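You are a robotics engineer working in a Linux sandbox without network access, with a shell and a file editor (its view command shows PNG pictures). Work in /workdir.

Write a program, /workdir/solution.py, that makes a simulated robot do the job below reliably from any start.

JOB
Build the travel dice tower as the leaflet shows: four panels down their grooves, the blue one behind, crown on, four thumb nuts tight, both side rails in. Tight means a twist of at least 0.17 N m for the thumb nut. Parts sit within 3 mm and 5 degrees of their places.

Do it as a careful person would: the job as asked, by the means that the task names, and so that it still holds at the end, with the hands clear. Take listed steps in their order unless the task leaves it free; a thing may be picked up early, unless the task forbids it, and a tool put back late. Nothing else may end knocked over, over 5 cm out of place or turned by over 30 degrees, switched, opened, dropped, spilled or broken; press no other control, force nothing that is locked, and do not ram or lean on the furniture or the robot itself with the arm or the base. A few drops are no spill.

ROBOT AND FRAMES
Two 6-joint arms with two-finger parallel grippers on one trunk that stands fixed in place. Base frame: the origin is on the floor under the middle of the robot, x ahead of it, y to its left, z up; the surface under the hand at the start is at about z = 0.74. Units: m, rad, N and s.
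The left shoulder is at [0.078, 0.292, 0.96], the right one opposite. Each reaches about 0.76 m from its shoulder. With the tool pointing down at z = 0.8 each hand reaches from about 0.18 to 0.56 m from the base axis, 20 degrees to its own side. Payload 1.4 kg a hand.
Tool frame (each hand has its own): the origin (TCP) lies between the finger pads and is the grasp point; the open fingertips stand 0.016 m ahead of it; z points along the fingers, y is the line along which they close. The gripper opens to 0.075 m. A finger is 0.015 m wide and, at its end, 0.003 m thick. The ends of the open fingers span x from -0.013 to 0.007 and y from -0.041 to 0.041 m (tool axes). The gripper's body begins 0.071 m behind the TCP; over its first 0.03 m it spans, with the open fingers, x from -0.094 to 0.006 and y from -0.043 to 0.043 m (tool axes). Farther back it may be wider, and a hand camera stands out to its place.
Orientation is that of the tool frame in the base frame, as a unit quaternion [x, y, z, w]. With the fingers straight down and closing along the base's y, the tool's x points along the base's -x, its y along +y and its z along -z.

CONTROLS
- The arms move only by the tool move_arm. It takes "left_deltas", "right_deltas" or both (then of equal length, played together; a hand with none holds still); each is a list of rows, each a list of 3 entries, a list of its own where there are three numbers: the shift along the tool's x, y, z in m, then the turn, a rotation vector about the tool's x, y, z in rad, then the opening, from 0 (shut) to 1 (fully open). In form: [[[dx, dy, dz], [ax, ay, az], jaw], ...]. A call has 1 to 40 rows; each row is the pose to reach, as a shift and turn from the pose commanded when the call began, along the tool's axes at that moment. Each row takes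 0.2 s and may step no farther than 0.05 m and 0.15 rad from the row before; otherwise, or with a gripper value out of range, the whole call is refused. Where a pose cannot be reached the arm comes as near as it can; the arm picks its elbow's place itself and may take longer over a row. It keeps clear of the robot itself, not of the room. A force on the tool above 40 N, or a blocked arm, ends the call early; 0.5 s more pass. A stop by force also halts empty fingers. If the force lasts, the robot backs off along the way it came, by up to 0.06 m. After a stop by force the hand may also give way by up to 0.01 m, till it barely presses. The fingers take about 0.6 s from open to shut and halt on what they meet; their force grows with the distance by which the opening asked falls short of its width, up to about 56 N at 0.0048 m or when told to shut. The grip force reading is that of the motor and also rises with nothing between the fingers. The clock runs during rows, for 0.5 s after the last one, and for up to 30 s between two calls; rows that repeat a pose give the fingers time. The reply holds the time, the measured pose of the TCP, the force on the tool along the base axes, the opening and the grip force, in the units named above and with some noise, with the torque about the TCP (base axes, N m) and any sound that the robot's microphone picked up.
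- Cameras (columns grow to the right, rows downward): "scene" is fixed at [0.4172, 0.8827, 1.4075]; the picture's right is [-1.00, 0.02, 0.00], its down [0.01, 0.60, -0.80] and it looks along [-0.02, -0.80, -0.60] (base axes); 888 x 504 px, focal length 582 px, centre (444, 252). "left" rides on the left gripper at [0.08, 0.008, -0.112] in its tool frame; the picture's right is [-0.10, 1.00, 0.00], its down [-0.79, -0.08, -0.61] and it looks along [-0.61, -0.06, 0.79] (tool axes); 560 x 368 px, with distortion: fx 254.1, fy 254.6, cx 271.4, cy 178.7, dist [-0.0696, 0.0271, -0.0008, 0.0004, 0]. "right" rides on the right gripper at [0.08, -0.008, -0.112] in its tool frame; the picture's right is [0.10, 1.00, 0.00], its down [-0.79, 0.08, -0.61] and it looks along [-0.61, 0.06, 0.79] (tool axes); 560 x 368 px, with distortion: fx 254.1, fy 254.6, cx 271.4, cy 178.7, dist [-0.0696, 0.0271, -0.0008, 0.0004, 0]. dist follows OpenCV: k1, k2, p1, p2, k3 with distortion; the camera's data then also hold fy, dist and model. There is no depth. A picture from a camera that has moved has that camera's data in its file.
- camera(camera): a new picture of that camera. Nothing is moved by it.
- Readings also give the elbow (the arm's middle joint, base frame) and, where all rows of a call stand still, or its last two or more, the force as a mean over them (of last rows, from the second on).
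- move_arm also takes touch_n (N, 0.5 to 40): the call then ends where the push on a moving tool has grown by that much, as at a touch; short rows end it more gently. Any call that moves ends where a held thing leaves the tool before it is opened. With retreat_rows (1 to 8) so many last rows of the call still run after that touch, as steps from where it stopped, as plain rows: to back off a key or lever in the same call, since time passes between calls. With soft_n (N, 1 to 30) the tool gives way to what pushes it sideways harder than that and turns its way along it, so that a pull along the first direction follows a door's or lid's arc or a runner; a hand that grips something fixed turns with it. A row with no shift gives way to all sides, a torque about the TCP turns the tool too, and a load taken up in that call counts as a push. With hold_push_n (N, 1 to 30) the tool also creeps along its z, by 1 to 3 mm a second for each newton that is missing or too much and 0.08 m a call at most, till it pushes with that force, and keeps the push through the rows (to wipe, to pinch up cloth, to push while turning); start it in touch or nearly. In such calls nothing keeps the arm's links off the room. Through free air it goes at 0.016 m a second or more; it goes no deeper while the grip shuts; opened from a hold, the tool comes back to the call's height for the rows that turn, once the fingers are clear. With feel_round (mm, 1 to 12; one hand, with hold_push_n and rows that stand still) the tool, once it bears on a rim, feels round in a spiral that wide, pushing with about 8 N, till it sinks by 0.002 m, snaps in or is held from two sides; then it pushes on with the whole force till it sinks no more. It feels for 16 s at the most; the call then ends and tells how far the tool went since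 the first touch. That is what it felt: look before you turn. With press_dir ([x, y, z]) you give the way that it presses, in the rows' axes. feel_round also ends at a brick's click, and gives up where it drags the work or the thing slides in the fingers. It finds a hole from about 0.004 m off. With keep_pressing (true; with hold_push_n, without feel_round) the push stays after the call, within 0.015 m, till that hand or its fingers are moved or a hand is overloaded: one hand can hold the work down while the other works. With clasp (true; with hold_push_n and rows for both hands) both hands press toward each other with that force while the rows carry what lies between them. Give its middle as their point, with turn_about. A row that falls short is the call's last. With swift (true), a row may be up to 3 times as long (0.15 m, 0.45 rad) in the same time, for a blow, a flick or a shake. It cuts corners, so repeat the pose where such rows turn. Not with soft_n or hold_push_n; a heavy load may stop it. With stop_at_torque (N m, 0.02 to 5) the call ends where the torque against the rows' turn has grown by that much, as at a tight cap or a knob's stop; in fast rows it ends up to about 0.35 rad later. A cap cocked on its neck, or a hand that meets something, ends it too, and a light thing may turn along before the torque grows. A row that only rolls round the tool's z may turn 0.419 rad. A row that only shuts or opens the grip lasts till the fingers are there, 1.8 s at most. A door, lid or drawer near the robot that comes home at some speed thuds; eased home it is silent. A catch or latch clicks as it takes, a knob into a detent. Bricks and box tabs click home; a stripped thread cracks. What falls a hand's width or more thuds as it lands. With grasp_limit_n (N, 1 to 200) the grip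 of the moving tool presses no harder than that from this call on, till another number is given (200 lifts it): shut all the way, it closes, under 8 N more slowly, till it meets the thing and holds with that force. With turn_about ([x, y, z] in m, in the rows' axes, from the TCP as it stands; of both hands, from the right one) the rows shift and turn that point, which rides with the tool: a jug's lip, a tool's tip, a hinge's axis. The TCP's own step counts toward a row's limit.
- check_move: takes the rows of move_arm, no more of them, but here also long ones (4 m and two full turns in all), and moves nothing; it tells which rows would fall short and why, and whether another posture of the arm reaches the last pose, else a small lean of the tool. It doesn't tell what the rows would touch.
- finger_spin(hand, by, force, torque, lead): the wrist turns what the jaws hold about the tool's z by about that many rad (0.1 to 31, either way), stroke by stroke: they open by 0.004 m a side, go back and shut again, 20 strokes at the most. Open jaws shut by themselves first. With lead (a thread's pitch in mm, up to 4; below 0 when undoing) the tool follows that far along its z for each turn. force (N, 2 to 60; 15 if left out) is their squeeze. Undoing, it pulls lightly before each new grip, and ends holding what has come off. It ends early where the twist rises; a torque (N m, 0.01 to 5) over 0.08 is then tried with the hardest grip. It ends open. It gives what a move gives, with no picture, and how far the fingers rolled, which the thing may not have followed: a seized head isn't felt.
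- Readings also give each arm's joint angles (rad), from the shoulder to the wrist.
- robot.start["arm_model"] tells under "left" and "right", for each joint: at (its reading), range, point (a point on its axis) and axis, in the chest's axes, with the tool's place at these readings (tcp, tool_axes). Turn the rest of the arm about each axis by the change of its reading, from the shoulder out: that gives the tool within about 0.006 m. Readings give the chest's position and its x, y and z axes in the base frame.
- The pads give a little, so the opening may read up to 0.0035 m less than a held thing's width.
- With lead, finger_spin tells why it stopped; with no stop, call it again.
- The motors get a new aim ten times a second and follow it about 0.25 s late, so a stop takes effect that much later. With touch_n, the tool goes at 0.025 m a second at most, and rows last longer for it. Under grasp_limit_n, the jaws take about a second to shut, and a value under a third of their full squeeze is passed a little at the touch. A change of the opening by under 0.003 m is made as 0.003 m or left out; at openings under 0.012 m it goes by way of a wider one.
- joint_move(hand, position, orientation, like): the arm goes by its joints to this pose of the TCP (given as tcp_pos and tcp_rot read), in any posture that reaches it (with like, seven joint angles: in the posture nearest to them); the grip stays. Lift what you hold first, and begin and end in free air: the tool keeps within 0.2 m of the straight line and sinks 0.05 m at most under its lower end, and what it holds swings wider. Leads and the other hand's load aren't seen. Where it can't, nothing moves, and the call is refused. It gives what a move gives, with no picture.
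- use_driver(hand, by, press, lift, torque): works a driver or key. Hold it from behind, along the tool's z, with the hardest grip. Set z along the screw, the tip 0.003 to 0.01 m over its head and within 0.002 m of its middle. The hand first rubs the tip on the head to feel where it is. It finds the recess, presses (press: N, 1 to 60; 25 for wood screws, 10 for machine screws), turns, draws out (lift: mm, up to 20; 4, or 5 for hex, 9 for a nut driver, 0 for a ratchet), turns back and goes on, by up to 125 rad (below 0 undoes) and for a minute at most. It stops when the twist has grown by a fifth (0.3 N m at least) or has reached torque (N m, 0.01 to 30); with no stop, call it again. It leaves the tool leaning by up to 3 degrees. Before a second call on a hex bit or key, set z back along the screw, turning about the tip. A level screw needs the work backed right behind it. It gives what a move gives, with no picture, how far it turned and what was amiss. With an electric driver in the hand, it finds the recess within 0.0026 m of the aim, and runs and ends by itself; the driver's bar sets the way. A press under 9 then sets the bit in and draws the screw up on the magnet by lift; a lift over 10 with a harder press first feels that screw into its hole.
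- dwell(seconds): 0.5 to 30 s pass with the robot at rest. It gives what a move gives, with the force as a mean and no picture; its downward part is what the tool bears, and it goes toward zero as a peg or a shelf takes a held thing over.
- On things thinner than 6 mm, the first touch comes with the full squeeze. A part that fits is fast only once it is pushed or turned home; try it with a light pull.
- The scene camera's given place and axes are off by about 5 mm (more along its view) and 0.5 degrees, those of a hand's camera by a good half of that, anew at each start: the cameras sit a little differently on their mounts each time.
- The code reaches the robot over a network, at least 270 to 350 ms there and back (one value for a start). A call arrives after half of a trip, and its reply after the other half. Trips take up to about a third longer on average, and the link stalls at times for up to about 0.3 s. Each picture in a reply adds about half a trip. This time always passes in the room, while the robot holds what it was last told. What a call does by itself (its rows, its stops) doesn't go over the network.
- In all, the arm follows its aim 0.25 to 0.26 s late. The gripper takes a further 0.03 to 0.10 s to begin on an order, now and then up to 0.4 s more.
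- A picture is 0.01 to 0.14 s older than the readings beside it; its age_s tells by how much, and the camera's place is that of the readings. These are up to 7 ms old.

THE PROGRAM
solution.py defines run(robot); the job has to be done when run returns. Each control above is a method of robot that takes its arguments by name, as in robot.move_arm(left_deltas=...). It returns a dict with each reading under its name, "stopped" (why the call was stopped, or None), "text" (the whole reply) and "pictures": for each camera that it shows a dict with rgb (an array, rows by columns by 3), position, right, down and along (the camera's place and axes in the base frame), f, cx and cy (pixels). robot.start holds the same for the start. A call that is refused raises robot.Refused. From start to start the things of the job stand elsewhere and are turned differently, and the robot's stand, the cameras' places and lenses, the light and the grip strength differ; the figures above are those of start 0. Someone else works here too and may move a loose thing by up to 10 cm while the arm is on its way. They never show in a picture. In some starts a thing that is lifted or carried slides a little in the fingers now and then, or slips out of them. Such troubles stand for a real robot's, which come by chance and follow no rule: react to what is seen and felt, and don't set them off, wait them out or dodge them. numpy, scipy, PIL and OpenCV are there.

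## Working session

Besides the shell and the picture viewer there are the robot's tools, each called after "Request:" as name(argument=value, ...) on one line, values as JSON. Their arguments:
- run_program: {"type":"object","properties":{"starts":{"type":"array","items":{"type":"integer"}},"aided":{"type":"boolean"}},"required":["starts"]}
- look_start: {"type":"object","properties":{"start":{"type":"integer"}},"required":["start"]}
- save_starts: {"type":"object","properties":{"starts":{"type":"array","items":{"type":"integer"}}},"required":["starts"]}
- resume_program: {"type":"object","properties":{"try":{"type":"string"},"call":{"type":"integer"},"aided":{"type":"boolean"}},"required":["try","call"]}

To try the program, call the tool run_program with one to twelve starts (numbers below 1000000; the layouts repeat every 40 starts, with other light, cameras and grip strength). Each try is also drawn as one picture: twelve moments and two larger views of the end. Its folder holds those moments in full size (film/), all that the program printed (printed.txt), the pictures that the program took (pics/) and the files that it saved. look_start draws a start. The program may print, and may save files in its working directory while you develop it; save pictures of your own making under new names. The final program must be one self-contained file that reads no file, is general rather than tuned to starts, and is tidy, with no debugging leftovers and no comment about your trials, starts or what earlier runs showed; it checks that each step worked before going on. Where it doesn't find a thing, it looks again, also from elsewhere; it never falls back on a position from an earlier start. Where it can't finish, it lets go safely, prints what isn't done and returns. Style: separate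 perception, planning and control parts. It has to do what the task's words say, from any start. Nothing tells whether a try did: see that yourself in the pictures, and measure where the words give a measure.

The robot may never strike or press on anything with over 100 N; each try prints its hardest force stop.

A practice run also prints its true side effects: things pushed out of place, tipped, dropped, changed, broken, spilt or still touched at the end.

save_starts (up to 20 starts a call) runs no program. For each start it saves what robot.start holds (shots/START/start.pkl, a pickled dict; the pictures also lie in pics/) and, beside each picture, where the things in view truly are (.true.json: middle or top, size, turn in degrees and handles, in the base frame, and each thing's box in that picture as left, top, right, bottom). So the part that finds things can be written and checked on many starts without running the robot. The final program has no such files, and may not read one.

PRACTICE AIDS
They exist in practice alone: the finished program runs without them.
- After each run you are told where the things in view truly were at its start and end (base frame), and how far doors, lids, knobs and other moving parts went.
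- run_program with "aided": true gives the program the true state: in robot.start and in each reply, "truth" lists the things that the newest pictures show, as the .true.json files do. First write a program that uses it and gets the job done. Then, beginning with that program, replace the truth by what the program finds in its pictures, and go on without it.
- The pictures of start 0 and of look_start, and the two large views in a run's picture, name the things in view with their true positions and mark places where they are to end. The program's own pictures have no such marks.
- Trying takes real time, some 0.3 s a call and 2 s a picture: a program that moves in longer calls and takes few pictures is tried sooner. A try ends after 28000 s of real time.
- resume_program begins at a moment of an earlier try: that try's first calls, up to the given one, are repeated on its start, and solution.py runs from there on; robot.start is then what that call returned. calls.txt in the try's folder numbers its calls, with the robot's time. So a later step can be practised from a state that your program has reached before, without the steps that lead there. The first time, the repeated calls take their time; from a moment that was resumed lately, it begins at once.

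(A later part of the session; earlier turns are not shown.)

```bash
cd /workdir; cat src/30_shapes.py src/40_vision.py
```

```text
# ---------------------------------------------------------------------- shapes

def box(x, y, z, T=None):
    """A box from its spans in mm, as (pose of its middle, half sizes)."""
    low, high = np.sort(np.array([x, y, z], float) * MM).T
    middle = pose(None, (low + high) / 2)
    return (middle if T is None else T @ middle), (high - low) / 2


class Solid:
    """A union of boxes."""

    def __init__(self, boxes):
        self.boxes = list(boxes)
        self.into = inv(np.array([b[0] for b in self.boxes]).reshape(-1, 4, 4))
        self.half = np.array([b[1] for b in self.boxes]).reshape(-1, 1, 3)

    def placed(self, T):
        return [(T @ middle, half) for middle, half in self.boxes]

    def distance(self, P):
        d = np.abs(apply(self.into, P.reshape(-1, 3))) - self.half
        d = np.linalg.norm(np.maximum(d, 0), axis=2) + np.minimum(d.max(2), 0)
        return d.min(0, initial=1.0).reshape(P.shape[:-1])

    def hides(self, eye, P):
        origin = apply(self.into, eye[None])
        way = apply(self.into, P) - origin
        way[np.abs(way) < 1e-9] = 1e-9
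        half = self.half - 0.05 * MM
        a, b = (-half - origin) / way, (half - origin) / way
        enter, leave = np.minimum(a, b).max(2), np.maximum(a, b).min(2)
        end = 1 - 0.4 * MM / np.linalg.norm(P - eye, axis=1)
        return ((enter < leave) & (enter < end) & (leave > 0)).any(0)


class Shape(Solid):
    """A solid with what a camera sees of it: points on its edges, and patches of known colour.

    Lines, rings and rods are in mm. `core` boxes hide things but show no edges of their own.
    """

    def __init__(self, boxes=(), core=(), lines=(), rings=(), rods=(), patches=(), step=3.0):
        super().__init__(list(boxes) + list(core))
        self.step, self.rods = step * MM, np.array(rods, float) * MM
        self.patches = [(colour, np.asarray(P, float) * MM, gain) for colour, P, gain in patches]
        edges = [self._box_edge(T, half, axis, u, v) for T, half in boxes
                 for axis in range(3) for u in (-1, 1) for v in (-1, 1)]
        for line in lines:
            line = np.array(line, float) * MM
            edges += [self._line(a, b) for a, b in zip(line, line[1:])]
        for x, y, z, radius in rings:
            t = np.linspace(0, 2 * math.pi, max(10, int(6 * radius / step)), endpoint=False)
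            edges.append((np.column_stack([x + radius * np.cos(t), y + radius * np.sin(t), z + 0 * t]) * MM,
                          np.column_stack([-np.sin(t), np.cos(t), 0 * t])))
        self.points, self.tangents = (np.vstack(a) for a in zip(*edges))
        self.corners = lattice(*zip(self.points.min(0), self.points.max(0)))
        self.middle = self.corners.mean(0)
        self.extent = self.corners[-1] - self.middle
        self.radius = np.linalg.norm(self.extent)

    def _line(self, a, b):
        length = np.linalg.norm(b - a)
        n = max(2, int(length / self.step))
        return a + np.outer((np.arange(n) + 0.5) / n, b - a), np.tile((b - a) / length, (n, 1))

    def _box_edge(self, T, half, axis, u, v):
        """One edge of a box, without the stretches where another box goes on flush."""
        i, j = (axis + 1) % 3, (axis + 2) % 3
        U, V, along = u * T[:3, i], v * T[:3, j], T[:3, axis] * half[axis]
        middle = T[:3, 3] + U * half[i] + V * half[j]
        P, D = self._line(middle - along, middle + along)
        beside, above, across = (self.distance(P + 0.2 * MM * d) < 0 for d in (U - V, V - U, U + V))
        real = ~(beside | above | across) | ((beside ^ above) & across)
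        return P[real], D[real]

    def edges(self, eye):
        """Edge points and their directions, with the rods' outlines as seen from the eye."""
        P, D = [self.points], [self.tangents]
        for x, y, radius, low, high in self.rods:
            toward = math.atan2(eye[1] - y, eye[0] - x)
            graze = math.acos(min(1, radius / max(math.hypot(eye[0] - x, eye[1] - y), 1e-6)))
            for a in (toward - graze, toward + graze):
                u, v = x + radius * math.cos(a), y + radius * math.sin(a)
                points, tangents = self._line(np.array([u, v, low]), np.array([u, v, high]))
                P.append(points)
                D.append(tangents)
        return np.vstack(P), np.vstack(D)


# The kit's measures in mm. Every part has its origin under its middle; the frame's x points to the felt.
TOWER_X, POST, POST_TOP, STUD_TOP, BASE_TOP, PANEL_TOP = -54.4, 45.0, 152.5, 172.5, 16.5, 152.0
SLOT_X, SLOT_Y, SLOT_FLOOR, STAND_TOP = 53.0, 45.1, 11.0, 26.0
PANEL_HALF, CROWN_HALF, CROWN_HEIGHT, CROWN_HOLE = 39.5, 59.0, 12.0, 31.0
NUT_RADIUS, NUT_HEIGHT, NUT_TRAVEL, RAIL_HALF, RAIL_HEIGHT, TRAY_FLOOR = 11.55, 15.0, 6.0, 48.0, 30.0, 6.0
STUDS = [(TOWER_X + u * POST, v * POST) for u in (-1, 1) for v in (-1, 1)]
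PANELS = ('yellow', 'red', 'blue', 'clear')
NUTS = ('nut 1', 'nut 2', 'nut 3', 'nut 4')
RAILS = ('rail 1', 'rail 2')
FITTINGS = ('crown',) + NUTS + RAILS
BASES = ('frame', 'stand', 'tray')
PANEL_HEIGHT = {'yellow': 102.0, 'red': 134.0, 'blue': 134.0, 'clear': 134.0}
PANEL_RAMP = {'yellow': 44.2, 'red': 107.5}


def mm_pose(x, y, z, degrees=0):
    return flat(x * MM, y * MM, z * MM, math.radians(degrees))


IN_STAND = {'yellow': mm_pose(-58, -30, 8) @ turn('x', 0.035), 'red': mm_pose(58, 55, 8) @ turn('x', 0.035),
            'blue': mm_pose(-58, 55, 8), 'clear': mm_pose(58, -30, 8)}
SEAT = {'yellow': mm_pose(TOWER_X + POST, 0, PANEL_TOP - 102, -90), 'red': mm_pose(TOWER_X - POST, 0, PANEL_TOP - 134, 90),
        'blue': mm_pose(TOWER_X, POST, PANEL_TOP - 134), 'clear': mm_pose(TOWER_X, -POST, PANEL_TOP - 134, 180),
        'crown': mm_pose(TOWER_X, 0, POST_TOP),
        **{name: mm_pose(x, y, POST_TOP + CROWN_HEIGHT) for name, (x, y) in zip(NUTS, STUDS)},
        **{name: mm_pose(SLOT_X, s * SLOT_Y, SLOT_FLOOR) for name, s in zip(RAILS, (-1, 1))}}
NUT_REST = mm_pose(TOWER_X + POST, 0, POST_TOP + CROWN_HEIGHT)
# The ways in which a nut comes to rest: upright, leaning on its boss and rim, on its rim, upside down.
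POSTURES = np.array([np.eye(4), mm_pose(-5.9, 0, 4.6) @ turn('y', 0.715), mm_pose(-9, 0, NUT_RADIUS) @ turn('y', math.pi / 2),
                     mm_pose(0, 0, NUT_HEIGHT) @ turn('y', math.pi)])
TILTED = (1, 2)


def posture_of(T):
    return np.abs(POSTURES[:, 2, 2] - T[2, 2]).argmin()


def level(T):
    """The level pose under a thing at rest; for a tilted nut, x runs along the nut's axis."""
    return T @ inv(POSTURES[posture_of(T)])


def span(low, high, count):
    return np.linspace(low, high, count)


def frame_shape(fitted=()):
    """The frame; `fitted` holds boxes of parts that hide some of it."""
    top = (SLOT_FLOOR, BASE_TOP)
    boxes = [box((-120, 120), (-68.1, 68.1), (0, SLOT_FLOOR)), box((-120, 4.5), (-68.1, 68.1), top),
             box((101.5, 120), (-68.1, 68.1), top), box((4.5, 101.5), (-39.6, 39.6), top),
             box((4.5, 101.5), (50.7, 68.1), top), box((4.5, 101.5), (-50.7, -68.1), top),
             box((105.1, 114.8), (-49.8, 49.8), (BASE_TOP, 39.8)),
             box((-85, 0), (-33.3, 33.3), (-4, 0), mm_pose(-14.2, 0, 18.0) @ turn('y', 0.33))]
    for u, v in itertools.product((-1, 1), repeat=2):
        post = mm_pose(TOWER_X + u * POST, v * POST, 0)
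        for x, y, z in [((-5, 10), (-5, 10), POST_TOP), ((-10, -5), (3, 10), POST_TOP),
                        ((3, 10), (-10, -5), POST_TOP), ((-10, -3), (-10, -3), POST_TOP)] + [((-3, 3), (-10, -5), 50)] * (u > 0):
            boxes.append(box(u * np.array(x), v * np.array(y), (BASE_TOP, z), post))
    felt = [(105.1, -38.1, 18.5), (-6.8, -38.1, 18.5), (-6.8, 38.1, 18.5), (105.1, 38.1, 18.5)]
    posts = np.vstack([lattice([x - 10.5, x + 10.5], [y + 5 * np.sign(y)], span(40, 150, 3)) for x, y in STUDS])
    studs = [box((x - 2.1, x + 2.1), (y - 2.1, y + 2.1), (POST_TOP, STUD_TOP - 1)) for x, y in STUDS]
    return Shape(boxes, core=studs + list(fitted), lines=[felt], rings=[(x, y, STUD_TOP, 1.6) for x, y in STUDS],
                 rods=[(x, y, 3.05, POST_TOP + 2, STUD_TOP - 3) for x, y in STUDS],
                 patches=[('green', lattice(span(5, 98, 6), span(-31, 31, 5), [19]), 0.5),
                          ('green', lattice(span(5, 115, 6), [-52, 52], [19]), -0.3),
                          ('wood', posts, 0.05)])


def panel_boxes(name, T=None):
    T = np.eye(4) if T is None else T
    boxes = [box((-PANEL_HALF, PANEL_HALF), (-2.5, 2.5), (0, PANEL_HEIGHT[name]), T)]
    if name in PANEL_RAMP:
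        boxes.append(box((-33, 33), (-53, 1), (-3.5, 0), T @ mm_pose(0, -2.5, PANEL_RAMP[name]) @ turn('x', 0.418)))
    return boxes


def panel_faces(name):
    return lattice(span(-33, 33, 5), [0], span(25, PANEL_HEIGHT[name] - 4, 6))


def panel_shape(name):
    return Shape(panel_boxes(name), patches=[(name, panel_faces(name), 0.3)] * (name != 'clear'), step=2.5)


def stand_shape(filled=()):
    """The stand; while it is looked for, with the coloured panels that it holds."""
    boxes, patches = [box((-115, 115), (-85, 85), (0, STAND_TOP))], []
    for name in filled:
        boxes += panel_boxes(name, IN_STAND[name])
        patches.append((name, apply(IN_STAND[name], panel_faces(name) * MM) / MM, 0.25))
    slots = [apply(IN_STAND[name], np.array([(-40.5, y, 18), (40.5, y, 18)]) * MM) / MM
             for name in PANELS for y in (-3.2, 3.2)]
    return Shape(boxes, lines=slots, patches=patches)


def tray_shape():
    wall = (TRAY_FLOOR, 13)
    boxes = [box((-140, 140), (-107.5, 107.5), (0, TRAY_FLOOR))]
    for s in (-1, 1):
        boxes += [box((s * 140, s * 134), (-107.5, 107.5), wall), box((-134, 134), (s * 107.5, s * 101.5), wall)]

    def rim(x, y, z):
        return np.vstack([lattice(span(-x, x, 7), [-y, y], [z]), lattice([-x, x], span(-y, y, 6), [z])])
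    return Shape(boxes, patches=[('wood', rim(124, 91, 6.5), -0.4), ('plain', rim(152, 120, 0.5), -0.4)], step=4)


def crown_shape():
    o, i, z = CROWN_HALF, CROWN_HOLE, (0, CROWN_HEIGHT)
    boxes = [box((s * o, s * i), (-o, o), z) for s in (-1, 1)] + [box((-i, i), (s * o, s * i), z) for s in (-1, 1)]
    top = lattice(span(-52, 52, 8), span(-52, 52, 8), [CROWN_HEIGHT - 2])
    return Shape(boxes, rings=[(u * POST, v * POST, CROWN_HEIGHT, 3.4) for u in (-1, 1) for v in (-1, 1)],
                 patches=[('brown', top[np.abs(top[:, :2]).max(1) > 35], 0.2)], step=2.5)


def nut_shape():
    core = [box((-10.9, 10.9), (-2.9, 2.9), (3.3, NUT_HEIGHT - 0.1), turn('z', k * math.pi / 6)) for k in range(6)]
    core += [box((-6.2, 6.2), (-2.6, 2.6), (0.1, 3.3), turn('z', k * math.pi / 4)) for k in range(4)]
    t = np.arange(8) * math.pi / 4

    def ring(radius, z):
        return np.column_stack([radius * np.cos(t), radius * np.sin(t), np.full(8, z)])
    return Shape(core=core, rods=[(0, 0, NUT_RADIUS, 4, NUT_HEIGHT - 1)], step=1.5,
                 rings=[(0, 0, NUT_HEIGHT, NUT_RADIUS), (0, 0, NUT_HEIGHT, 3.1), (0, 0, 3.2, NUT_RADIUS), (0, 0, 0, 7), (0, 0, 0, 3.1)],
                 patches=[('brass', np.vstack([ring(7, 13), ring(7, 8)]), 0.6), ('brass', ring(22, 0), -0.2)])


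def rail_shape():
    faces = lattice(span(-44, 44, 6), [0], [10, 18, 26])
    ends = lattice([-53, 53], [-2, 2], [10, 18, 26])
    return Shape([box((-RAIL_HALF, RAIL_HALF), (-5, 5), (0, RAIL_HEIGHT))], step=2,
                 patches=[('brown', faces, 0.4), ('brown', ends, -0.12)])


def finger_shape():
    """The outline of the fully open fingers as the hand's own camera sees it."""
    lines = [[(-14.7, 37.5, 5), (-37.55, 37.5, -30)], [(4.89, 38.37, 16), (4.89, 39.57, 16)],
             [(4.89, 41.57, 11), (6, 44.35, -10), (6, 47.22, -18), (8, 53.42, -38)]]
    return Shape(lines=[np.array(line) * (1, s, 1) for line in lines for s in (-1, 1)], step=1)


def gripper_boxes(opening, T):
    """Boxes that hide what lies behind a gripper from the other hand's camera."""
    half = opening / MM / 2
    boxes = [box((-96, 10), (-48, 48), (-68, -210), T), box((10, 115), (-25, 25), (-92, -150), T)]
    for s in (-1, 1):
        for x, out, z in [((-14, 7), 6, (0, 17)), ((-26, 7), 10, (-16, 0)), ((-42, 9), 18, (-38, -16)), ((-60, 11), 30, (-68, -38))]:
            boxes.append(box(x, (s * (half - 0.5), s * (half + out)), z, T))
    return boxes


def gripper_hulls(opening):
    """Corners of convex pieces that cover the gripper in its own camera's picture."""
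    tip = [(5, 0, 16), (5, 4, 16), (-10, 0, 13), (-15, 0, 5), (6, 8, -12), (-26, 0, -12)]
    root = [(6, 8, -12), (-26, 0, -12), (-55, 0, -56), (10, 0, -64), (10, 30, -64), (8, 17, -38)]
    fingers = [(np.array(piece) + (0, opening / MM / 2, 0)) * (1, s, 1) for piece in (tip, root) for s in (-1, 1)]
    return [P * MM for P in fingers + [lattice([-94, -30, 12], [-60, 0, 60], [-62, -100])]]


# ======================================================================
# Perception
# ======================================================================

COLOURS = {  # from the logarithms of red, green and blue, with the fingers taken as grey
    'green': lambda r, g, b: ramp(g - r, 0.2, 0.4) * ramp(g - b, 0.0, 0.12),
    'blue': lambda r, g, b: ramp(b - r, 0.15, 0.4) * ramp(b - g, 0.1, 0.25),
    'red': lambda r, g, b: ramp(r - g, 0.25, 0.5) * ramp(b - g, -0.22, -0.08),
    'yellow': lambda r, g, b: ramp(1.9 * g - b - 0.9 * r, 0.25, 0.5) * ramp(r - g, -0.1, 0.05),
    'brass': lambda r, g, b: ramp(1.9 * g - b - 0.9 * r, 0.3, 0.55) * ramp(g - b, 0.45, 0.7) * ramp(r - g, -0.1, 0.05),
    'wood': lambda r, g, b: ramp(r - b, 0.24, 0.4) * ramp(r - g, 0.07, 0.14),
    'brown': lambda r, g, b: ramp(r - g, 0.06, 0.13),
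    'plain': lambda r, g, b: 1 - COLOURS['wood'](r, g, b),
}


class View:
    """A hand camera's picture, with its lens and the part of it that the gripper leaves free."""

    def __init__(self, hand, picture):
        self.hand, self.rgb = hand, np.asarray(picture['rgb'], np.float32) / 255
        self.height, self.width = self.rgb.shape[:2]
        self.focal = np.array([picture['f'], picture.get('fy', picture['f'])], float)
        self.centre = np.array([picture['cx'], picture['cy']], float) - 0.5
        self.dist = np.array(picture.get('dist', np.zeros(5)), float)
        u, _, vt = np.linalg.svd(np.column_stack([picture['right'], picture['down'], picture['along']]))
        self.read_pose = pose(u @ vt, picture['position'])
        self.glare = ramp(cv2.blur(self.rgb.max(2), (3, 3)), 0.8, 0.88)
        self.rgb *= 0.42 / max(float(np.median(self.rgb[:self.height // 2])), 0.02)
        self.tone = np.sqrt(self.rgb)
        self.free = np.ones((self.height, self.width), np.uint8)
        self.white = np.zeros(3, np.float32)
        self.cache = {}

    def mask_gripper(self, tool, opening):
        """Leaves out the gripper (tool: its pose in the camera) and takes its grey as white."""
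        covered = np.zeros_like(self.free)
        for P in gripper_hulls(opening):
            uv = np.clip(self.project(apply(tool, P)), -2000, 2000)
            cv2.fillConvexPoly(covered, cv2.convexHull(np.rint(uv).astype(np.int32)), 1)
        self.free = 1 - cv2.dilate(covered, np.ones((5, 5), np.uint8))
        logs = np.log(self.rgb[cv2.erode(covered, np.ones((15, 15), np.uint8)) > 0] + 0.02)
        self.white = np.median(logs - logs.mean(1, keepdims=True), 0)
        self.cache = {}

    def project(self, P):
        depth = np.maximum(P[..., 2], 1e-3)
        x, y = P[..., 0] / depth, P[..., 1] / depth
        k1, k2, p1, p2, k3 = self.dist
        r2 = np.minimum(x * x + y * y, 4.0)
        g = 1 + r2 * (k1 + r2 * (k2 + r2 * k3))
        return np.stack([x * g + 2 * p1 * x * y + p2 * (r2 + 2 * x * x),
                         y * g + p1 * (r2 + 2 * y * y) + 2 * p2 * x * y], -1) * self.focal + self.centre

    def sample(self, image, uv, layer=None):
        """The image's values at these pixels; 0 off the picture and on the gripper."""
        u, v = np.rint(uv[..., 0]), np.rint(uv[..., 1])
        inside = (u > 2) & (u < self.width - 3) & (v > 2) & (v < self.height - 3)
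        u, v = np.where(inside, u, 0).astype(int), np.where(inside, v, 0).astype(int)
        return (image[v, u] if layer is None else image[layer, v, u]) * (inside & (self.free[v, u] > 0))

    def shows(self, P):
        """Whether points (in the camera) fall on the free part of the picture."""
        return (self.sample(self.free, self.project(P)) > 0) & (P[..., 2] > 0.02)

    def colour(self, name):
        if name not in self.cache:
            logs = np.log(cv2.GaussianBlur(self.rgb, (0, 0), 0.8) + 0.02) - self.white
            self.cache[name] = COLOURS[name](*cv2.split(logs))
        return self.cache[name]

    def edge_layers(self, blur):
        """How much edge there is near each pixel, for each of twelve directions."""
        if 'edges' not in self.cache:
            tone = cv2.GaussianBlur(self.tone, (0, 0), 0.8)
            grey = tone.mean(2, keepdims=True)
            tone = np.concatenate([grey * 3 ** 0.5, 2 * (tone - grey)], 2)
            gx, gy = cv2.Sobel(tone, -1, 1, 0, scale=0.125), cv2.Sobel(tone, -1, 0, 1, scale=0.125)
            a, b = (gx * gx - gy * gy).sum(2), 2 * (gx * gy).sum(2)
            power, angle = np.hypot(a, b), np.arctan2(b, a)
            power = power / (power + 0.045 ** 2) * self.free
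            self.cache['edges'] = [power * np.exp(3 * (np.cos(angle - k * math.pi / 6) - 1)) for k in range(12)]
        if blur not in self.cache:
            wide = int(4 * blur + 6) | 1
            self.cache[blur] = np.stack([cv2.GaussianBlur(e, (0, 0), blur) - cv2.blur(cv2.blur(e, (wide, wide)), (wide, wide))
                                         for e in self.cache['edges']]) * np.float32(1.5 + blur)
        return self.cache[blur]

    def nearest_edges(self, uv, normal, reach):
        """For each point: the offset (px) along its normal to the likeliest edge, and that edge's weight."""
        s = np.arange(-2 * reach - 2, 2 * reach + 3) * 0.5
        along = np.column_stack([normal[:, 1], -normal[:, 0]])
        profile = 0
        for t in (-1.2, 0, 1.2):
            X = (uv[:, None] + s[:, None] * normal[:, None] + t * along[:, None]).astype(np.float32)
            profile = profile + cv2.remap(self.tone, X[..., 0], X[..., 1], cv2.INTER_CUBIC, borderMode=cv2.BORDER_REPLICATE) / 3
        step = profile[:, 2:] - profile[:, :-2]
        grey = step.mean(2, keepdims=True)
        m = np.sqrt(3 * grey[..., 0] ** 2 + 4 * ((step - grey) ** 2).sum(2))
        inner, s = m[:, 1:-1], s[2:-2]
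        peak = (inner >= m[:, :-2]) & (inner > m[:, 2:]) & (inner > 0.02)
        rank = np.where(peak, np.sqrt(inner) * np.exp(-0.5 * (s / (0.6 * reach)) ** 2), 0)
        i, k = np.arange(len(uv)), rank.argmax(1)
        a, b, c = m[i, k], m[i, k + 1], m[i, k + 2]
        offset = s[k] + 0.25 * np.clip((a - c) / np.minimum(a - 2 * b + c, -1e-6), -1, 1)
        return offset, np.where(rank[i, k] > 0, np.minimum(b / 0.1, 1.0), 0)


class Fit:
    """Fits one shape to one view. Poses are the shape's in the camera; `others` may hide it."""

    def __init__(self, view, shape, others, rng):
        self.view, self.shape, self.others, self.rng = view, shape, others, rng

    def unhidden(self, C, P, inner=False):
        """With `inner`, a point inside the shape stands for the surface in front of it."""
        seen = ~self.shape.hides(inv(C)[:3, 3], P) | (inner and self.shape.distance(P) < 0)
        seen[seen] = ~self.others.hides(np.zeros(3), apply(C, P[seen]))
        return seen

    def outline(self, C):
        """The visible edge points with their directions, pixels, normals and weights."""
        P, D = self.shape.edges(inv(C)[:3, 3])
        Pc = apply(C, P)
        uv = self.view.project(Pc)
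        tangent = self.view.project(apply(C, P + self.shape.step * D)) - uv
        length = np.linalg.norm(tangent, axis=1)
        seen = self.view.shows(Pc) & (length > 0.3)
        seen[seen] = self.unhidden(C, P[seen])
        normal = tangent[seen, ::-1] * (-1, 1) / length[seen, None]
        return P[seen], D[seen], uv[seen], normal, np.minimum(1, length[seen] / 2.5)

    def colour_scores(self, C, poses):
        score = np.zeros(len(poses))
        for colour, P, gain in self.shape.patches:
            P = P[self.unhidden(C, P, True)]
            if len(P):
                score += gain * self.view.sample(self.view.colour(colour), self.view.project(apply(poses, P))).mean(1)
        return score

    def scores(self, C, poses, blur, count):
        """How well each pose explains the picture, going by what is visible at the pose C."""
        P, D = self.shape.edges(inv(C)[:3, 3])
        pick = self.rng.permutation(len(P))[:4 * count]
        pick = pick[self.unhidden(C, P[pick])][:count]
        if len(pick) < 8:
            return np.zeros(len(poses))
        uv = self.view.project(apply(poses, P[pick]))
        tangent = self.view.project(apply(poses, P[pick] + MM * D[pick])) - uv
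        layer = np.rint(np.arctan2(tangent[..., 0], -tangent[..., 1]) * 12 / math.pi).astype(int) % 12
        weight = np.linalg.norm(tangent, axis=2)
        edges = (self.view.sample(self.view.edge_layers(blur), uv, layer) * weight).sum(1) / (weight.sum(1) + 1e-9)
        return edges + self.colour_scores(C, poses)

    def search(self, C, cov, blurs, count=200):
        """A cross-entropy search round the pose C, whose twist has this covariance."""
        mean, spread, stiff = np.zeros(6), cov, np.linalg.inv(cov)
        centre = pose(None, self.shape.middle)
        to_centre = adjoint(inv(centre))

        def posed(x):
            return C @ centre @ twist(to_centre @ x) @ inv(centre)
        for blur in blurs:
            X = mean + self.rng.standard_normal((count, 6)) @ np.linalg.cholesky(spread).T
            score = self.scores(posed(mean), np.array([posed(x) for x in X]), blur, 200) - 0.002 * (X @ stiff * X).sum(1)
            best = X[np.argsort(-score)[:count // 10]]
            spread = 0.7 * (best - mean).T @ (best - mean) / len(best) + 0.15 * spread
            mean = best[:len(best) // 2].mean(0)
        return posed(mean)

    def refine(self, C, expected, cov, reaches=(3, 2, 2)):
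        """Robust least squares on the edges, from C and held loosely to the expected pose."""
        stiff = 0.1 * np.linalg.inv(cov)
        for reach in reaches:
            P, _, uv, normal, share = self.outline(C)
            if len(P) < 12:
                return None
            offset, weight = self.view.nearest_edges(uv, normal, reach)
            Pc = apply(C, P)
            G = np.column_stack([((self.view.project(Pc + 1e-5 * C[:3, k]) - uv) * normal).sum(1) for k in range(3)]) / 1e-5
            J, x, home = np.hstack([G, np.cross(P, G)]), np.zeros(6), untwist(inv(C) @ expected)
            for _ in range(6):
                W = share * weight / (1 + ((offset - J @ x) / (0.2 * reach + 0.1)) ** 2) ** 2
                H = J.T @ (J * W[:, None])
                x = np.linalg.solve(H + stiff, J.T @ (W * offset) + stiff @ home)
            C = C @ twist(x)
        rest = offset - J @ x
        matched = share * (np.abs(rest) < 0.7) * ramp(weight, 0.15, 0.4)
        return Sighting(C, H, J.T @ (W * rest), matched.sum() / share.sum(), share.sum(), self.colour_share(C))

    def colour_share(self, C):
        """How much of the shape's own colour, or glare, shows where it should (1 if that is not in view)."""
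        view, values = self.view, []
        for colour, P, gain in self.shape.patches:
            P = apply(C, P[self.unhidden(C, P, True)])
            uv = view.project(P[view.shows(P)])
            if gain > 0:
                values += list(np.maximum(view.sample(view.colour(colour), uv), 0.8 * view.sample(view.glare, uv)))
        return float(np.mean(values)) if len(values) > 2 else 1.0

    def best(self, C, cov, tries=2):
        """The best fit near an expected pose."""
        corners = self.shape.corners[apply(C, self.shape.corners)[:, 2] > 0.03]
        if not len(corners):
            return None
        uv = self.view.project(apply(C, corners))
        moves = [self.view.project(apply(C @ twist(0.01 * x), corners)) - uv for x in np.linalg.cholesky(cov).T]
        doubt = 100 * np.median(np.linalg.norm(moves, axis=(0, 2)))
        blurs = [b for b in (6, 6, 4, 4, 2.5, 2.5, 1.5, 1.5) if b < max(2.6, 0.8 * doubt)]
        starts = [C] + [self.search(C, 1.5 * cov, blurs) for _ in range(tries if doubt > 1.0 else 0)]
        found = [s for s in (self.refine(start, C, cov) for start in starts) if s]
        return max(found, key=Sighting.merit, default=None)


class Sighting:
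    """A fitted pose with the edges' information about it and how well the shape matched."""

    def __init__(self, C, information, gradient, matched, size, colour):
        self.C, self.information, self.gradient = C, information, gradient
        self.matched, self.size, self.colour = matched, size, colour

    def merit(self):
        return self.matched * self.size / (self.size + 10) * (0.5 + 0.5 * self.colour)

    def evidence(self):
        """Unlike the merit, this grows with the length of edge that the shape explains."""
        return max(self.matched - 0.45, 0) * self.size * (0.5 + 0.5 * self.colour)
```

```bash
cd /workdir; cat src/20_arm.py src/70_control.py; cat dev/harness.py; cat build.py; cat dev/x_pdrop.py; cat dev/off.py
```

```text
# ---------------------------------------------------------------------- arms

SIDE = {'left': 1.0, 'right': -1.0}
OTHER = {'left': 'right', 'right': 'left'}
OPENING = 0.075
JOINT_RANGE = np.array([[-2.583, 3.019], [-1.536, 2.059], [0.035, 3.054],
                        [-1.536, 1.536], [0.035, 3.107], [-2.059, 2.059]])
JOINT_AXIS = 'zyyyxz'
UPPER_ARM, FOREARM, STRAIGHT_ELBOW = 0.264, math.hypot(0.245, 0.06), math.atan2(0.06, 0.245)
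DOWN = np.diag([-1.0, 1.0, -1.0, 1.0])
FLANGE = shift(-0.044, 0, -0.1663) @ DOWN
# link, mass and its middle in that link
MASSES = [(1, 1.5, (0, 0, 0.13)), (2, 1.0, (0.12, 0, 0.05)), (3, 0.45, (0, 0, -0.05)),
          (4, 0.4, (-0.02, 0, -0.01)), (5, 0.75, (-0.045, 0, -0.07))]


def joint_signs(hand):
    s = SIDE[hand]
    return np.array([-s, 1, 1, 1, s, s])


def shoulder(hand):
    return shift(0.06, 0.3 * SIDE[hand], 0.96)


def links(hand, q, base=None):
    """The six links' poses and the tool's, for one set of joint angles or a stack."""
    a = (np.asarray(q) - [0, 0, math.pi / 2, math.pi / 2, math.pi / 2, 0]) * joint_signs(hand)
    steps = [(0, 0, 0), (0.02, 0, 0), (0, 0, 0.264), (0.245, 0, 0.06), (0, 0, -0.074), (0, 0, 0)]
    T, out = shoulder(hand) if base is None else base, []
    for k, step in enumerate(steps):
        T = T @ pose(None, step) @ turn(JOINT_AXIS[k], a[..., k])
        out.append(T)
    return out + [T @ FLANGE]


def joint_axes(hand, chain):
    return [s * T[..., :3, 'xyz'.index(axis)] for T, axis, s in zip(chain, JOINT_AXIS, joint_signs(hand))]


def gravity_torques(hand, q):
    chain = links(hand, q)
    axes = joint_axes(hand, chain)
    torque = np.zeros(np.shape(q))
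    for link, mass, middle in MASSES:
        p = apply(chain[link], middle)
        for j in range(1, link + 1):
            d = p - chain[j][..., :3, 3]
            torque[..., j] += 9.81 * mass * (d[..., 0] * axes[j][..., 1] - d[..., 1] * axes[j][..., 0])
    return torque


def slack_of(q):
    """How much farther the arm could go (m) before it is stretched out or a joint is at its end."""
    span = np.sqrt(UPPER_ARM ** 2 + FOREARM ** 2 + 2 * UPPER_ARM * FOREARM * np.cos(q[..., 2] - STRAIGHT_ELBOW))
    room = np.minimum(q - JOINT_RANGE[:, 0], JOINT_RANGE[:, 1] - q).min(-1)
    return np.minimum(UPPER_ARM + FOREARM - span, 0.15 * room)


def solve_joints(hand, T):
    """Joint angles for tool poses, and the reach that is left over (m; below 0: out of reach)."""
    s = SIDE[hand]
    w = (T @ inv(FLANGE))[..., :3, 3] - shoulder(hand)[:3, 3]
    swing = np.arctan2(w[..., 1], w[..., 0])
    M = turn('z', -swing) @ T @ DOWN
    pitch = np.arctan2(M[..., 0, 2], M[..., 2, 2])
    lean = np.arcsin(np.clip(-M[..., 1, 2], -1, 1))
    roll = np.arctan2(M[..., 1, 0], M[..., 1, 1])
    r = np.hypot(w[..., 0], w[..., 1]) - 0.02 + 0.074 * np.sin(pitch)
    h = w[..., 2] + 0.074 * np.cos(pitch)
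    bend = np.arccos(np.clip((r * r + h * h - UPPER_ARM ** 2 - FOREARM ** 2) / (2 * UPPER_ARM * FOREARM), -1, 1))
    lift = np.arctan2(r, h) - np.arctan2(FOREARM * np.sin(bend), UPPER_ARM + FOREARM * np.cos(bend))
    elbow = bend + STRAIGHT_ELBOW
    q = np.stack([-s * swing, lift, elbow, pitch - lift - elbow + math.pi, math.pi / 2 + s * lean, s * roll], -1)
    return q, np.minimum(UPPER_ARM + FOREARM - np.hypot(r, h), slack_of(q))


def within_reach(hand, poses, solve=solve_joints):
    """These tool poses; any that is out of reach is tipped away from the shoulder, as little as will do."""
    toward = poses[:, :3, 3] - shoulder(hand)[:3, 3]
    about = flat(*poses[:, :3, 3].T, np.arctan2(toward[:, 1], toward[:, 0]))
    tipped = about @ turn('y', -np.arange(0, 0.17, 0.01))[:, None] @ inv(about) @ poses
    return tipped[np.minimum(solve(hand, tipped)[1], 1.5 * MM).argmax(0), np.arange(len(poses))]


def hand_down(yaw, pitch):
    """A tool pointing down; with pitch > 0 its wrist leans toward its camera's side."""
    return turn('z', yaw) @ DOWN @ turn('y', -np.asarray(pitch))


def hand_balls(opening):
    """Balls (x, y, z, radius in the tool frame) that cover the gripper and its camera."""
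    balls = []
    for s in (-1, 1):
        for x, out, z, r in [(1, 2, 13, 3), (-7, 2, 12, 3), (2, 3, 3, 4), (-10, 3, 3, 4), (0, 5, -12, 6),
                             (-17, 5, -12, 6), (0, 8, -32, 9), (-28, 8, -32, 9), (-2, 14, -55, 14), (-48, 12, -55, 13)]:
            balls.append((x, s * (opening / MM / 2 + out), z, r))
        balls += [(x, s * 27, -90, 21) for x in (-12, -44, -76)] + [(-87, s * y, -78, 11) for y in (12, 36)]
    balls += [(-12, 0, -90, 21), (-76, 0, -90, 21), (-44, 0, -125, 42), (-44, 0, -170, 42),
              (30, 0, -125, 16), (88, 0, -122, 33)]
    return np.array(balls) * MM


def arm_balls(chain, tool_balls):
    """Middles and radii of balls over the whole arm, for a stack of link poses."""
    middles = [apply(chain[1], [(0, 0, z) for z in (0.16, 0.21, 0.264)]),
               apply(chain[2], [(x, 0, 0.06) for x in (0.06, 0.12, 0.18, 0.245)]),
               apply(chain[3], [(0.03, 0, -0.074), (-0.03, 0, -0.074)]),
               apply(chain[6], tool_balls[:, :3])]
    return np.concatenate(middles, -2), np.r_[np.full(9, 0.045), tool_balls[:, 3]]


# ======================================================================
# Control
# ======================================================================

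class Trouble(Exception):
    """A step went wrong in a way that another try may mend."""


HARDEST_GRIP = 200
HOME = {hand: shift(0.28, 0.4 * SIDE[hand], 1.0) @ hand_down(0, 0.1) for hand in SIDE}


class Arms:
    """Moves the arms to true poses. The joints are soft, so each aim is set off by what the arm lagged before."""

    def __init__(self, robot, world):
        self.robot, self.world, self.read = robot, world, {}
        self._note(robot.start)
        self.aim = dict(self.read)
        self.lag = {hand: np.eye(4) for hand in SIDE}
        self.jaw = {hand: OPENING for hand in SIDE}

    def _note(self, reply, moved=None, detour=0.0):
        self.reply = reply
        for hand in SIDE:
            self.read[hand] = pose(Rotation.from_quat(reply[hand + '_tcp_rot']).as_matrix(), reply[hand + '_tcp_pos'])
            self.world.note_joints(hand, solve_joints(hand, self.read[hand])[0], detour * (hand == moved))
            self.world.opening[hand] = reply[hand + '_grip_width']

    def picture(self, hand):
        return self.robot.camera(camera=hand)['pictures'][hand]

    def target(self, hand):
        """The true pose that the tool was last sent to."""
        return self.world.chain(hand, solve_joints(hand, self.aim[hand] @ inv(self.lag[hand]))[0])[6]

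    def sync(self, hand):
        """Takes the place where the tool has come to rest as the one that it was sent to."""
        self.lag[hand] = inv(self.read[hand]) @ self.aim[hand]

    def _send(self, hand, aims, jaws, detour=0.0, **options):
        for first in range(0, len(aims), 40):
            part = list(zip(aims, jaws))[first:first + 40]
            steps = [untwist(inv(self.aim[hand]) @ aim) for aim, _ in part]
            rows = [[d[:3].tolist(), d[3:].tolist(), float(np.clip(jaw / OPENING, 0, 1))] for d, (_, jaw) in zip(steps, part)]
            try:
                reply = self.robot.move_arm(**{hand + '_deltas': rows}, **options)
            except self.robot.Refused as refusal:
                raise Trouble(f'the {hand} arm refused a move: {refusal}')
            self._note(reply, hand, detour)
            self.aim[hand], self.jaw[hand] = part[-1]
            if reply['stopped'] or 'out of reach' in reply['text']:
                self.aim[hand], self.lag[hand] = self.read[hand], np.eye(4)
                if 'torque' in (reply['stopped'] or '') and 'stop_at_torque' in options:
                    self.jaw[hand] = part[0][1]
                    return
                raise Trouble(f'the {hand} arm stopped: {reply["stopped"] or "out of reach"}')

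    def _play(self, hand, q, jaws=None, **options):
        jaws = np.broadcast_to(self.jaw[hand] if jaws is None else jaws, len(q))
        aims, widths, stride = [self.aim[hand]], [], 3 if options.get('swift') else 1
        for aim, jaw in zip(within_reach(hand, links(hand, q)[6] @ self.lag[hand]), jaws):
            rows = through([aims[-1], aim], 0.048 * stride, 0.145 * stride)
            aims, widths = aims + rows, widths + [jaw] * len(rows)
        self._send(hand, aims[1:], widths, np.linalg.norm(q - self.world.q[hand], axis=1).max(), **options)

    def follow(self, hand, poses, jaws=None, **options):
        """Takes the tool through true poses, one in each fifth of a second."""
        q, slack = self.world.joints_for(hand, within_reach(hand, np.array(poses), self.world.joints_for))
        if slack.min() < -3 * MM:
            raise Trouble(f'the {hand} arm does not reach that far')
        self._play(hand, q, jaws, **options)

    def slide(self, hand, *poses, step=12 * MM, jaw=None):
        """Takes the tool along straight ways."""
        self.follow(hand, through([self.target(hand), *poses], step, min(0.12, 10 * step)), jaw)

    def settle(self, hand, T, lever=0.0, within=0.8 * MM, rise=7 * MM):
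        """Comes down on a pose, again and again until the readings agree with it."""
        for attempt in range(4):
            self.sync(hand)
            self.follow(hand, through([self.target(hand), shift(0, 0, rise) @ T], 10 * MM, 0.1)
                        + [shift(0, 0, rise * k) @ T for k in (1, 0.7, 0.4, 0.15, 0, 0)])
            distance, angle = apart(self.world.pose(hand), T)
            if distance + 0.5 * lever * angle < within * (1 + 0.3 * attempt):
                break
        if distance > 6 * MM:
            raise Trouble(f'the {hand} hand does not get to its place')
        self.sync(hand)

    def travel(self, hand, q, but=(), jaw=None):
        """Goes to these joint readings by a free way; False if there is none."""
        room = Room(self.world, hand, but, max(self.world.opening[hand], jaw or 0))
        nodes = None if room.gaps(q[None])[0] < 0 else find_path(room, self.world.q[hand], q, self.world.rng)
        if nodes is None:
            return False
        rows = []
        for a, b in zip(nodes, nodes[1:]):
            line = joint_line(a, b, 0.02)
            tools = links(hand, line)[6]
            pace = np.clip(room.gaps(line)[1:] / 0.04, 0.3, 1)[:, None] * (0.036, 0.13)
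            time = np.r_[0, np.cumsum((np.array([apart(A, B) for A, B in zip(tools, tools[1:])]) / pace).max(1))]
            ticks = np.linspace(0, time[-1], math.ceil(time[-1]) + 1)[1:]
            rows += list(np.column_stack([np.interp(ticks, time, joint) for joint in line.T])) + [b]
        self.lag[hand] = np.eye(4)
        self._play(hand, np.array(rows + [q]), jaw)
        distance, angle = apart(self.aim[hand], self.read[hand])
        if distance > 0.02 or angle > 0.1:
            self.aim[hand] = self.read[hand]
            raise Trouble(f'the {hand} arm fell short')
        self.aim[hand] = between(self.aim[hand], self.read[hand], 3)[0]
        self.sync(hand)
        return True

    def go(self, hand, q, but=(), jaw=None):
        """As travel; the other hand makes way if it must."""
        if not self.travel(hand, q, but, jaw):
            self.park(OTHER[hand])
            if not self.travel(hand, q, but, jaw):
                raise Trouble(f'the {hand} arm has no free way')

    def rise(self, hand):
        """Lifts a hand straight up toward the height of the kit's top, as far as it has reach and room."""
        T = self.target(hand)
        poses = shift(0, 0, np.arange(0, max(0.97 - T[2, 3], 0.005), 0.012)) @ T
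        q, slack = self.world.joints_for(hand, poses)
        gaps = Room(self.world, hand).gaps(q)
        count = np.argmin(np.r_[(slack > 0) & (gaps > min(gaps[0], 8 * MM) - 2 * MM), False])
        if count > 1:
            self.follow(hand, poses[1:count])

    def park(self, hand):
        q = solve_joints(hand, HOME[hand])[0]
        if np.abs(q - self.world.q[hand]).max() > 0.1 and not self.travel(hand, q):
            raise Trouble(f'the {hand} arm has no free way home')

    def grip(self, hand, width):
        self._send(hand, [self.aim[hand]] * 2, [width] * 2, grasp_limit_n=HARDEST_GRIP)
        return self.world.opening[hand]


# ---- dev harness
import pickle as _pk, time as _tm, os as _os, traceback as _tb, copy as _cp
np.set_printoptions(precision=4, suppress=True, linewidth=170)
class _Spy:
    def __init__(s, robot, n=0):
        s.seen = {}
        s._r, s.n, s.start, s.Refused, s.clock, s.log, s.b, s.truth = robot, n, robot.start, robot.Refused, 0, [], None, robot.start.get('truth')
    def __getattr__(s, k):
        f = getattr(s._r, k)
        def g(**kw):
            r = f(**kw); s.n += 1; s.clock = r.get('clock', s.clock); s.truth = r.get('truth') or s.truth
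            e = dict(n=s.n, f=k, kw=kw, r={a: b for a, b in r.items() if a not in ('pictures', 'text')}, aim=dict(s.b.arms.aim) if s.b else None)
            if k not in ('camera','move_arm') or r.get('stopped') or set(r) - _KEYS: print('#', s.n, k, [l for l in r.get('text','').split('\n') if not l.startswith(('left_','right_','chest','head','clock','left joints','right joints'))])
            if k == 'camera' and s.b:
                w = s.b.world
                e['pic'] = {a: b for a, b in r['pictures'][kw['camera']].items() if a != 'rgb'}
                cv2.imwrite('p%04d.png' % s.n, np.ascontiguousarray(r['pictures'][kw['camera']]['rgb'][:, :, ::-1]))
                _pk.dump(dict(e=e, x=w.x, P=w.P, q=w.q, opening=w.opening, mount=w.mount, edge=w.table_edge, things={n: (t.parent, t.T) for n, t in w.things.items()}), open('p%04d.pkl' % s.n, 'wb'))
            s.log.append(e)
            if r.get('truth'):
                for x in r['truth']:
                    if x['name'] in ('tower frame', 'panel stand', 'fittings tray', 'square crown') or x['name'].endswith('panel'):
                        o = s.seen.get(x['name']); c = np.r_[x['centre'], x['yaw'] / 1000, x['tilt'] / 1000]
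                        if o is not None and abs(c - o).max() > 0.0025 and (x['name'] in ('tower frame', 'panel stand', 'fittings tray')): print('  TRUE MOVE', x['name'], o, '->', c)
                        if o is None or abs(c - o).max() > 0.0025: s.seen[x['name']] = c
            return r
        return g
_SPY = None
_KEYS = {'stopped', 'clock', 'text', 'pictures', 'truth', 'taken', 'head pan, tilt', 'chest position', 'chest axes'} | {h + k for h in SIDE for k in ('_tcp_pos', '_tcp_rot', '_force', '_mean force', '_ft_torque', '_grip_width', '_grip_force', '_joint angles', '_elbow', " joints allow a turn about the tool's z of")}
_print = print
_LOG = open('log.txt', 'w')
def print(*a, loud=False):
    _print('[%d %.0fs]' % (_SPY.n, _SPY.clock), *a, flush=True, file=_LOG)
    if loud: _print(*a)
_rec = World.recognise
def _rec2(w, view, name, wider=()):
    T0 = w.pose(name); w._seen = []; t = _tm.process_time()
    r = _rec(w, view, name, wider)
    d = apart(T0, w.pose(name))
    if r is not None: print('  see', view.hand[0], name, r, ' '.join(w._seen), 'moved %.1f %.1f' % (d[0] * 1e3, math.degrees(d[1])), '%.1fs' % (_tm.process_time() - t))
    return r
World.recognise = _rec2
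_sig = World.sight
def _sig2(w, view, name, *a, **k):
    s = _sig(w, view, name, *a, **k)
    if hasattr(w, '_seen'): w._seen.append('-' if s is None else '(%.2f n%d c%.1f s%.0f)' % (s.merit(), s.size, s.colour, w.surprise(view.hand, name, s)))
    return s
World.sight = _sig2
_scan = World.scan
def _scan2(w, view, name, *a, **k):
    F = _scan(w, view, name, *a, **k); print('  scan', name, ' '.join('%.2f' % f.merit() for f in F)); return F
World.scan = _scan2
def _save(b, label):
    r, b.arms.robot = b.arms.robot, None; lt = b.world.latest
    b.world.latest = {h: _cp.copy(v) for h, v in lt.items()}
    for v in b.world.latest.values(): v.cache = {}
    _pk.dump((_SPY.n, {k: v for k, v in vars(b).items() if k not in ('world', 'arms')}, {k: v for k, v in vars(b.arms).items() if k != 'world'},
              {k: v for k, v in vars(b.world).items() if k not in ('things', 'fingers', 'latest')}, {h: vars(v) for h, v in b.world.latest.items()},
              {n: (t.parent, t.T, t.last_seen, t.taken_from) for n, t in b.world.things.items()}), open('ck_%s.pkl' % label.replace(' ', '_'), 'wb'))
    b.arms.robot, b.world.latest = r, lt
def _load(path):
    n, vb, va, vw, lt, th = _pk.load(open(path, 'rb'))
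    b = Builder.__new__(Builder); vars(b).update(vb)
    w = b.world = World(_pk.load(open('/workdir/shots/0/start.pkl', 'rb'))); vars(w).update(vw)
    for h, v in lt.items(): w.latest[h] = View.__new__(View); vars(w.latest[h]).update(v); vars(w.latest[h]).setdefault('glare', np.zeros((368, 560), np.float32))
    for k, v in th.items(): t = w.things[k]; t.parent, t.T, t.last_seen, t.taken_from = (v + (None, None))[:4]
    w.charted = vw.get('charted', True)
    b.arms = Arms.__new__(Arms); vars(b.arms).update(va); b.arms.world = w
    return n, b
def run(robot):
    global _SPY
    _SPY = _Spy(robot)
    if RESUME:
        _SPY.n, b = _load(RESUME[0]); b.arms.robot = _SPY
    else: b = Builder(_SPY)
    _SPY.b = b
    steps = b.steps() + [('clear the hands', None, b.clear_hands)]; names = [t[0] for t in steps]
    try:
        for title, subject, step in steps[names.index(RESUME[1]) if RESUME else 0:]:
            print('=====', title); _save(b, title)
            if title == STOP_AT: break
            if hasattr(b, 'insist'):
                if not b.insist(title, subject, step): print('NOT DONE', title, loud=True); b.insist(*steps[-1]); break
            else: step()
        else: print('ALL DONE', loud=True); _save(b, 'end')
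    except Exception as e: print(_tb.format_exc()); _print(title, repr(e))
    finally: _pk.dump(_SPY.log, open('calls.pkl', 'wb'))
#!/usr/bin/env python
# build.py final | build.py [stop=TITLE] [resume=RUNDIR:TITLE] [extra=file]
import sys,glob,pickle
a=dict(x.split('=',1) for x in sys.argv[1:] if '=' in x)
src=''.join(open(f).read() for f in sorted(glob.glob('/workdir/src/*.py')))
if 'final' not in sys.argv:
    res=None
    if 'resume' in a:
        d,t=a['resume'].split(':'); d=glob.glob('/workdir/runs/'+d)[0]; p=d+'/ck_%s.pkl'%t.replace(' ','_'); res=(p,t); print('resume',d,'call',pickle.load(open(p,'rb'))[0])
    src+='\nRESUME=%r\nSTOP_AT=%r\n'%(res,a.get('stop'))+open('/workdir/dev/harness.py').read()
    if 'extra' in a: src+=open(a['extra']).read()
compile(src,'solution.py','exec'); open('/workdir/solution.py','w').write(src)

# ---- dev: drop one panel, then the crown or a rail, and take pictures of them
import re as _re
_S = int(_re.search(r'start(\d+)', _os.getcwd())[1]); _rng = np.random.default_rng(_S)
_K = _S // 1000 % 100            # 1000*k + layout: which panel, and in which row
_PANEL = PANELS[_K % 4]; _ROW = (0, 3, 8, 14)[_K // 4 % 4]
_OTHER = 'crown' if _K % 3 == 0 else 'rail 1'
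_TRUE = {'yellow': 'yellow', 'red': 'red panel', 'blue': 'blue', 'clear': 'clear', 'crown': 'crown', 'rail 1': 'rail'}
_steps = Builder.steps
Builder.steps = lambda b: [s for s in _steps(b) if s[1] in (None, 'frame', _OTHER) + PANELS[:_K % 4 + 1]]
class _Dropped(Exception): pass
_send = Arms._send; _lifted = {}
def _send2(a, hand, aims, jaws, detour=0.0, **o):
    name = _SPY.b.holding(hand)
    if name in (_PANEL, _OTHER) and len(aims) > 3 and _lifted.get(name, 0) < 9:
        _lifted[name] = _lifted.get(name, 0) + 1
        if _ROW == 0 or _lifted[name] == 2:
            _lifted[name] = 9; k = len(aims) - 2 if _ROW == 0 else min(_ROW if name in PANELS else _ROW // 2 + 1, len(aims) - 3)
            w = WIDTH[kind_of(name)] + 0.004
            try: _send(a, hand, aims[:k + 3], list(jaws[:k - 1]) + [w] * 4, detour, **o)
            except Trouble: pass
            raise _Dropped()
    _send(a, hand, aims, jaws, detour, **o)
Arms._send = _send2
_fit = Builder.fit_part
def _fit2(b, name):
    try: _fit(b, name)
    except _Dropped:
        w = b.world; hand = w.root(name); at = w.pose(name)[:3, 3]; w.forget(name); b.arms.grip(hand, 0.02); b.let_go(hand); b.arms.rise(hand)
        _save(b, 'dropped ' + name); eyes = []
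        for k in range(4):
            T = [x for x in _SPY.truth or [] if _TRUE[name] in x['name']]
            c = min((np.array(x['centre']) for x in T), key=lambda c: np.linalg.norm(c[:2] - at[:2])) if T and k else at
            w.charted = False
            try: eyes.append(b.face(hand, [disc(c, 0.08 if k else 0.14, TABLE + 0.03)], (0.25, 0.33) if k else (0.33, 0.42), eyes, steep=0.4))
            except Trouble as e: print(e)
            b.look(hand, 'frame', 'stand', 'tray')
        b.arms.park(hand); w.charted = True
        print('DROPPED', name, 'row', _ROW, 'call', _SPY.n, at.round(3), [(x['name'][-5:], x['centre'], x['tilt']) for x in _SPY.truth or [] if _TRUE[name] in x['name'] or x['tilt'] > 5], loud=True)
Builder.fit_part = _fit2
# offline helpers: exec this file
import glob as _g, sys, pickle, time, os
for _f in sorted(_g.glob('/workdir/src/*.py')): exec(compile(open(_f).read(),_f,'exec'))
sys.path[:0]=['/workdir','/workdir/dev']
from mont import mont
np.set_printoptions(precision=3,suppress=True,linewidth=190)
def draw(view, items, sc=2, crop=None, gamma=0.7):
    im=(255*np.clip(view.rgb[:,:,::-1]*1.1,0,1)**gamma).astype(np.uint8)
    im[(cv2.dilate(view.free,np.ones((3,3),np.uint8))-view.free)>0]=(255,200,0)
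    im=cv2.resize(im,None,fx=sc,fy=sc,interpolation=cv2.INTER_CUBIC)
    for uv,col in items:
        for u,v in (uv+0.5)*sc-0.5:
            if abs(u)<9999 and abs(v)<9999: cv2.circle(im,(int(round(u*16)),int(round(v*16))),11,col,-1,cv2.LINE_AA,4)
    if crop: im=im[crop[1]*sc:crop[3]*sc,crop[0]*sc:crop[2]*sc]
    return np.ascontiguousarray(im[::-1,::-1])
def marks(w,view,name,C=None,shape=None):
    f=w.fitter(view,name,shape); P,D,uv,n,sh=f.outline(w.expect(view.hand,name)[0] if C is None else C)
    if not len(P): return []
    off,wt=view.nearest_edges(uv,n,2); g=(abs(off)<0.7)&(wt>0)
    return [(uv[g],(0,255,0)),(uv[~g],(0,0,255))]
def overlay(w,view,names=None,**kw): return draw(view,[m for n in (names or w.known()) for m in marks(w,view,n)],**kw)
def start_of(s): return pickle.load(open(f'/workdir/shots/{s}/start.pkl','rb'))
def snap(run,n):
    """World and view as they were at picture call n of a run dir (glob)."""
    d=_g.glob('/workdir/runs/'+run)[0]; S=pickle.load(open(d+'/p%04d.pkl'%n,'rb')); w=World(start_of(0))
    w.charted=True; w.x,w.P,w.q,w.opening,w.mount,w.table_edge=S['x'],S['P'],S['q'],S['opening'],S['mount'],S['edge']
    for k,(p,T) in S['things'].items(): w.things[k].parent,w.things[k].T=p,T
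    pic=dict(S['e']['pic'],rgb=cv2.imread(d+'/p%04d.png'%n)[:,:,::-1])
    return w,w.view(S['e']['kw']['camera'],pic)
def at_call(run,pic,n):
    """World of picture call `pic` with the arms as read after call n."""
    w,v=snap(run,pic); d=_g.glob('/workdir/runs/'+run)[0]
    e=[e for e in pickle.load(open(d+'/calls.pkl','rb')) if e['n']==n][0]['r']
    for h in SIDE: w.q[h]=np.delete(e[h+'_joint angles'],2); w.opening[h]=e[h+'_grip_width']
    return w
def nearest(w,hand,but=()):
    B=hand_balls(w.opening[hand]); P,r=arm_balls(w.chain(hand,w.q[hand]),B); lab=['arm%d'%i for i in range(9)]+[str((b*1e3).round().astype(int)) for b in B]
    for n in w.known():
        if w.root(n)!=hand and n not in but:
            g=w.things[n].shape.distance(apply(inv(w.pose(n)),P))-r
            if g.min()<0.02: print('  ',n,'%.1f'%(g.min()*1e3),lab[g.argmin()])
    g=surroundings(w).distance(P)-r; print('   fixed %.1f'%(g.min()*1e3),lab[g.argmin()])
```

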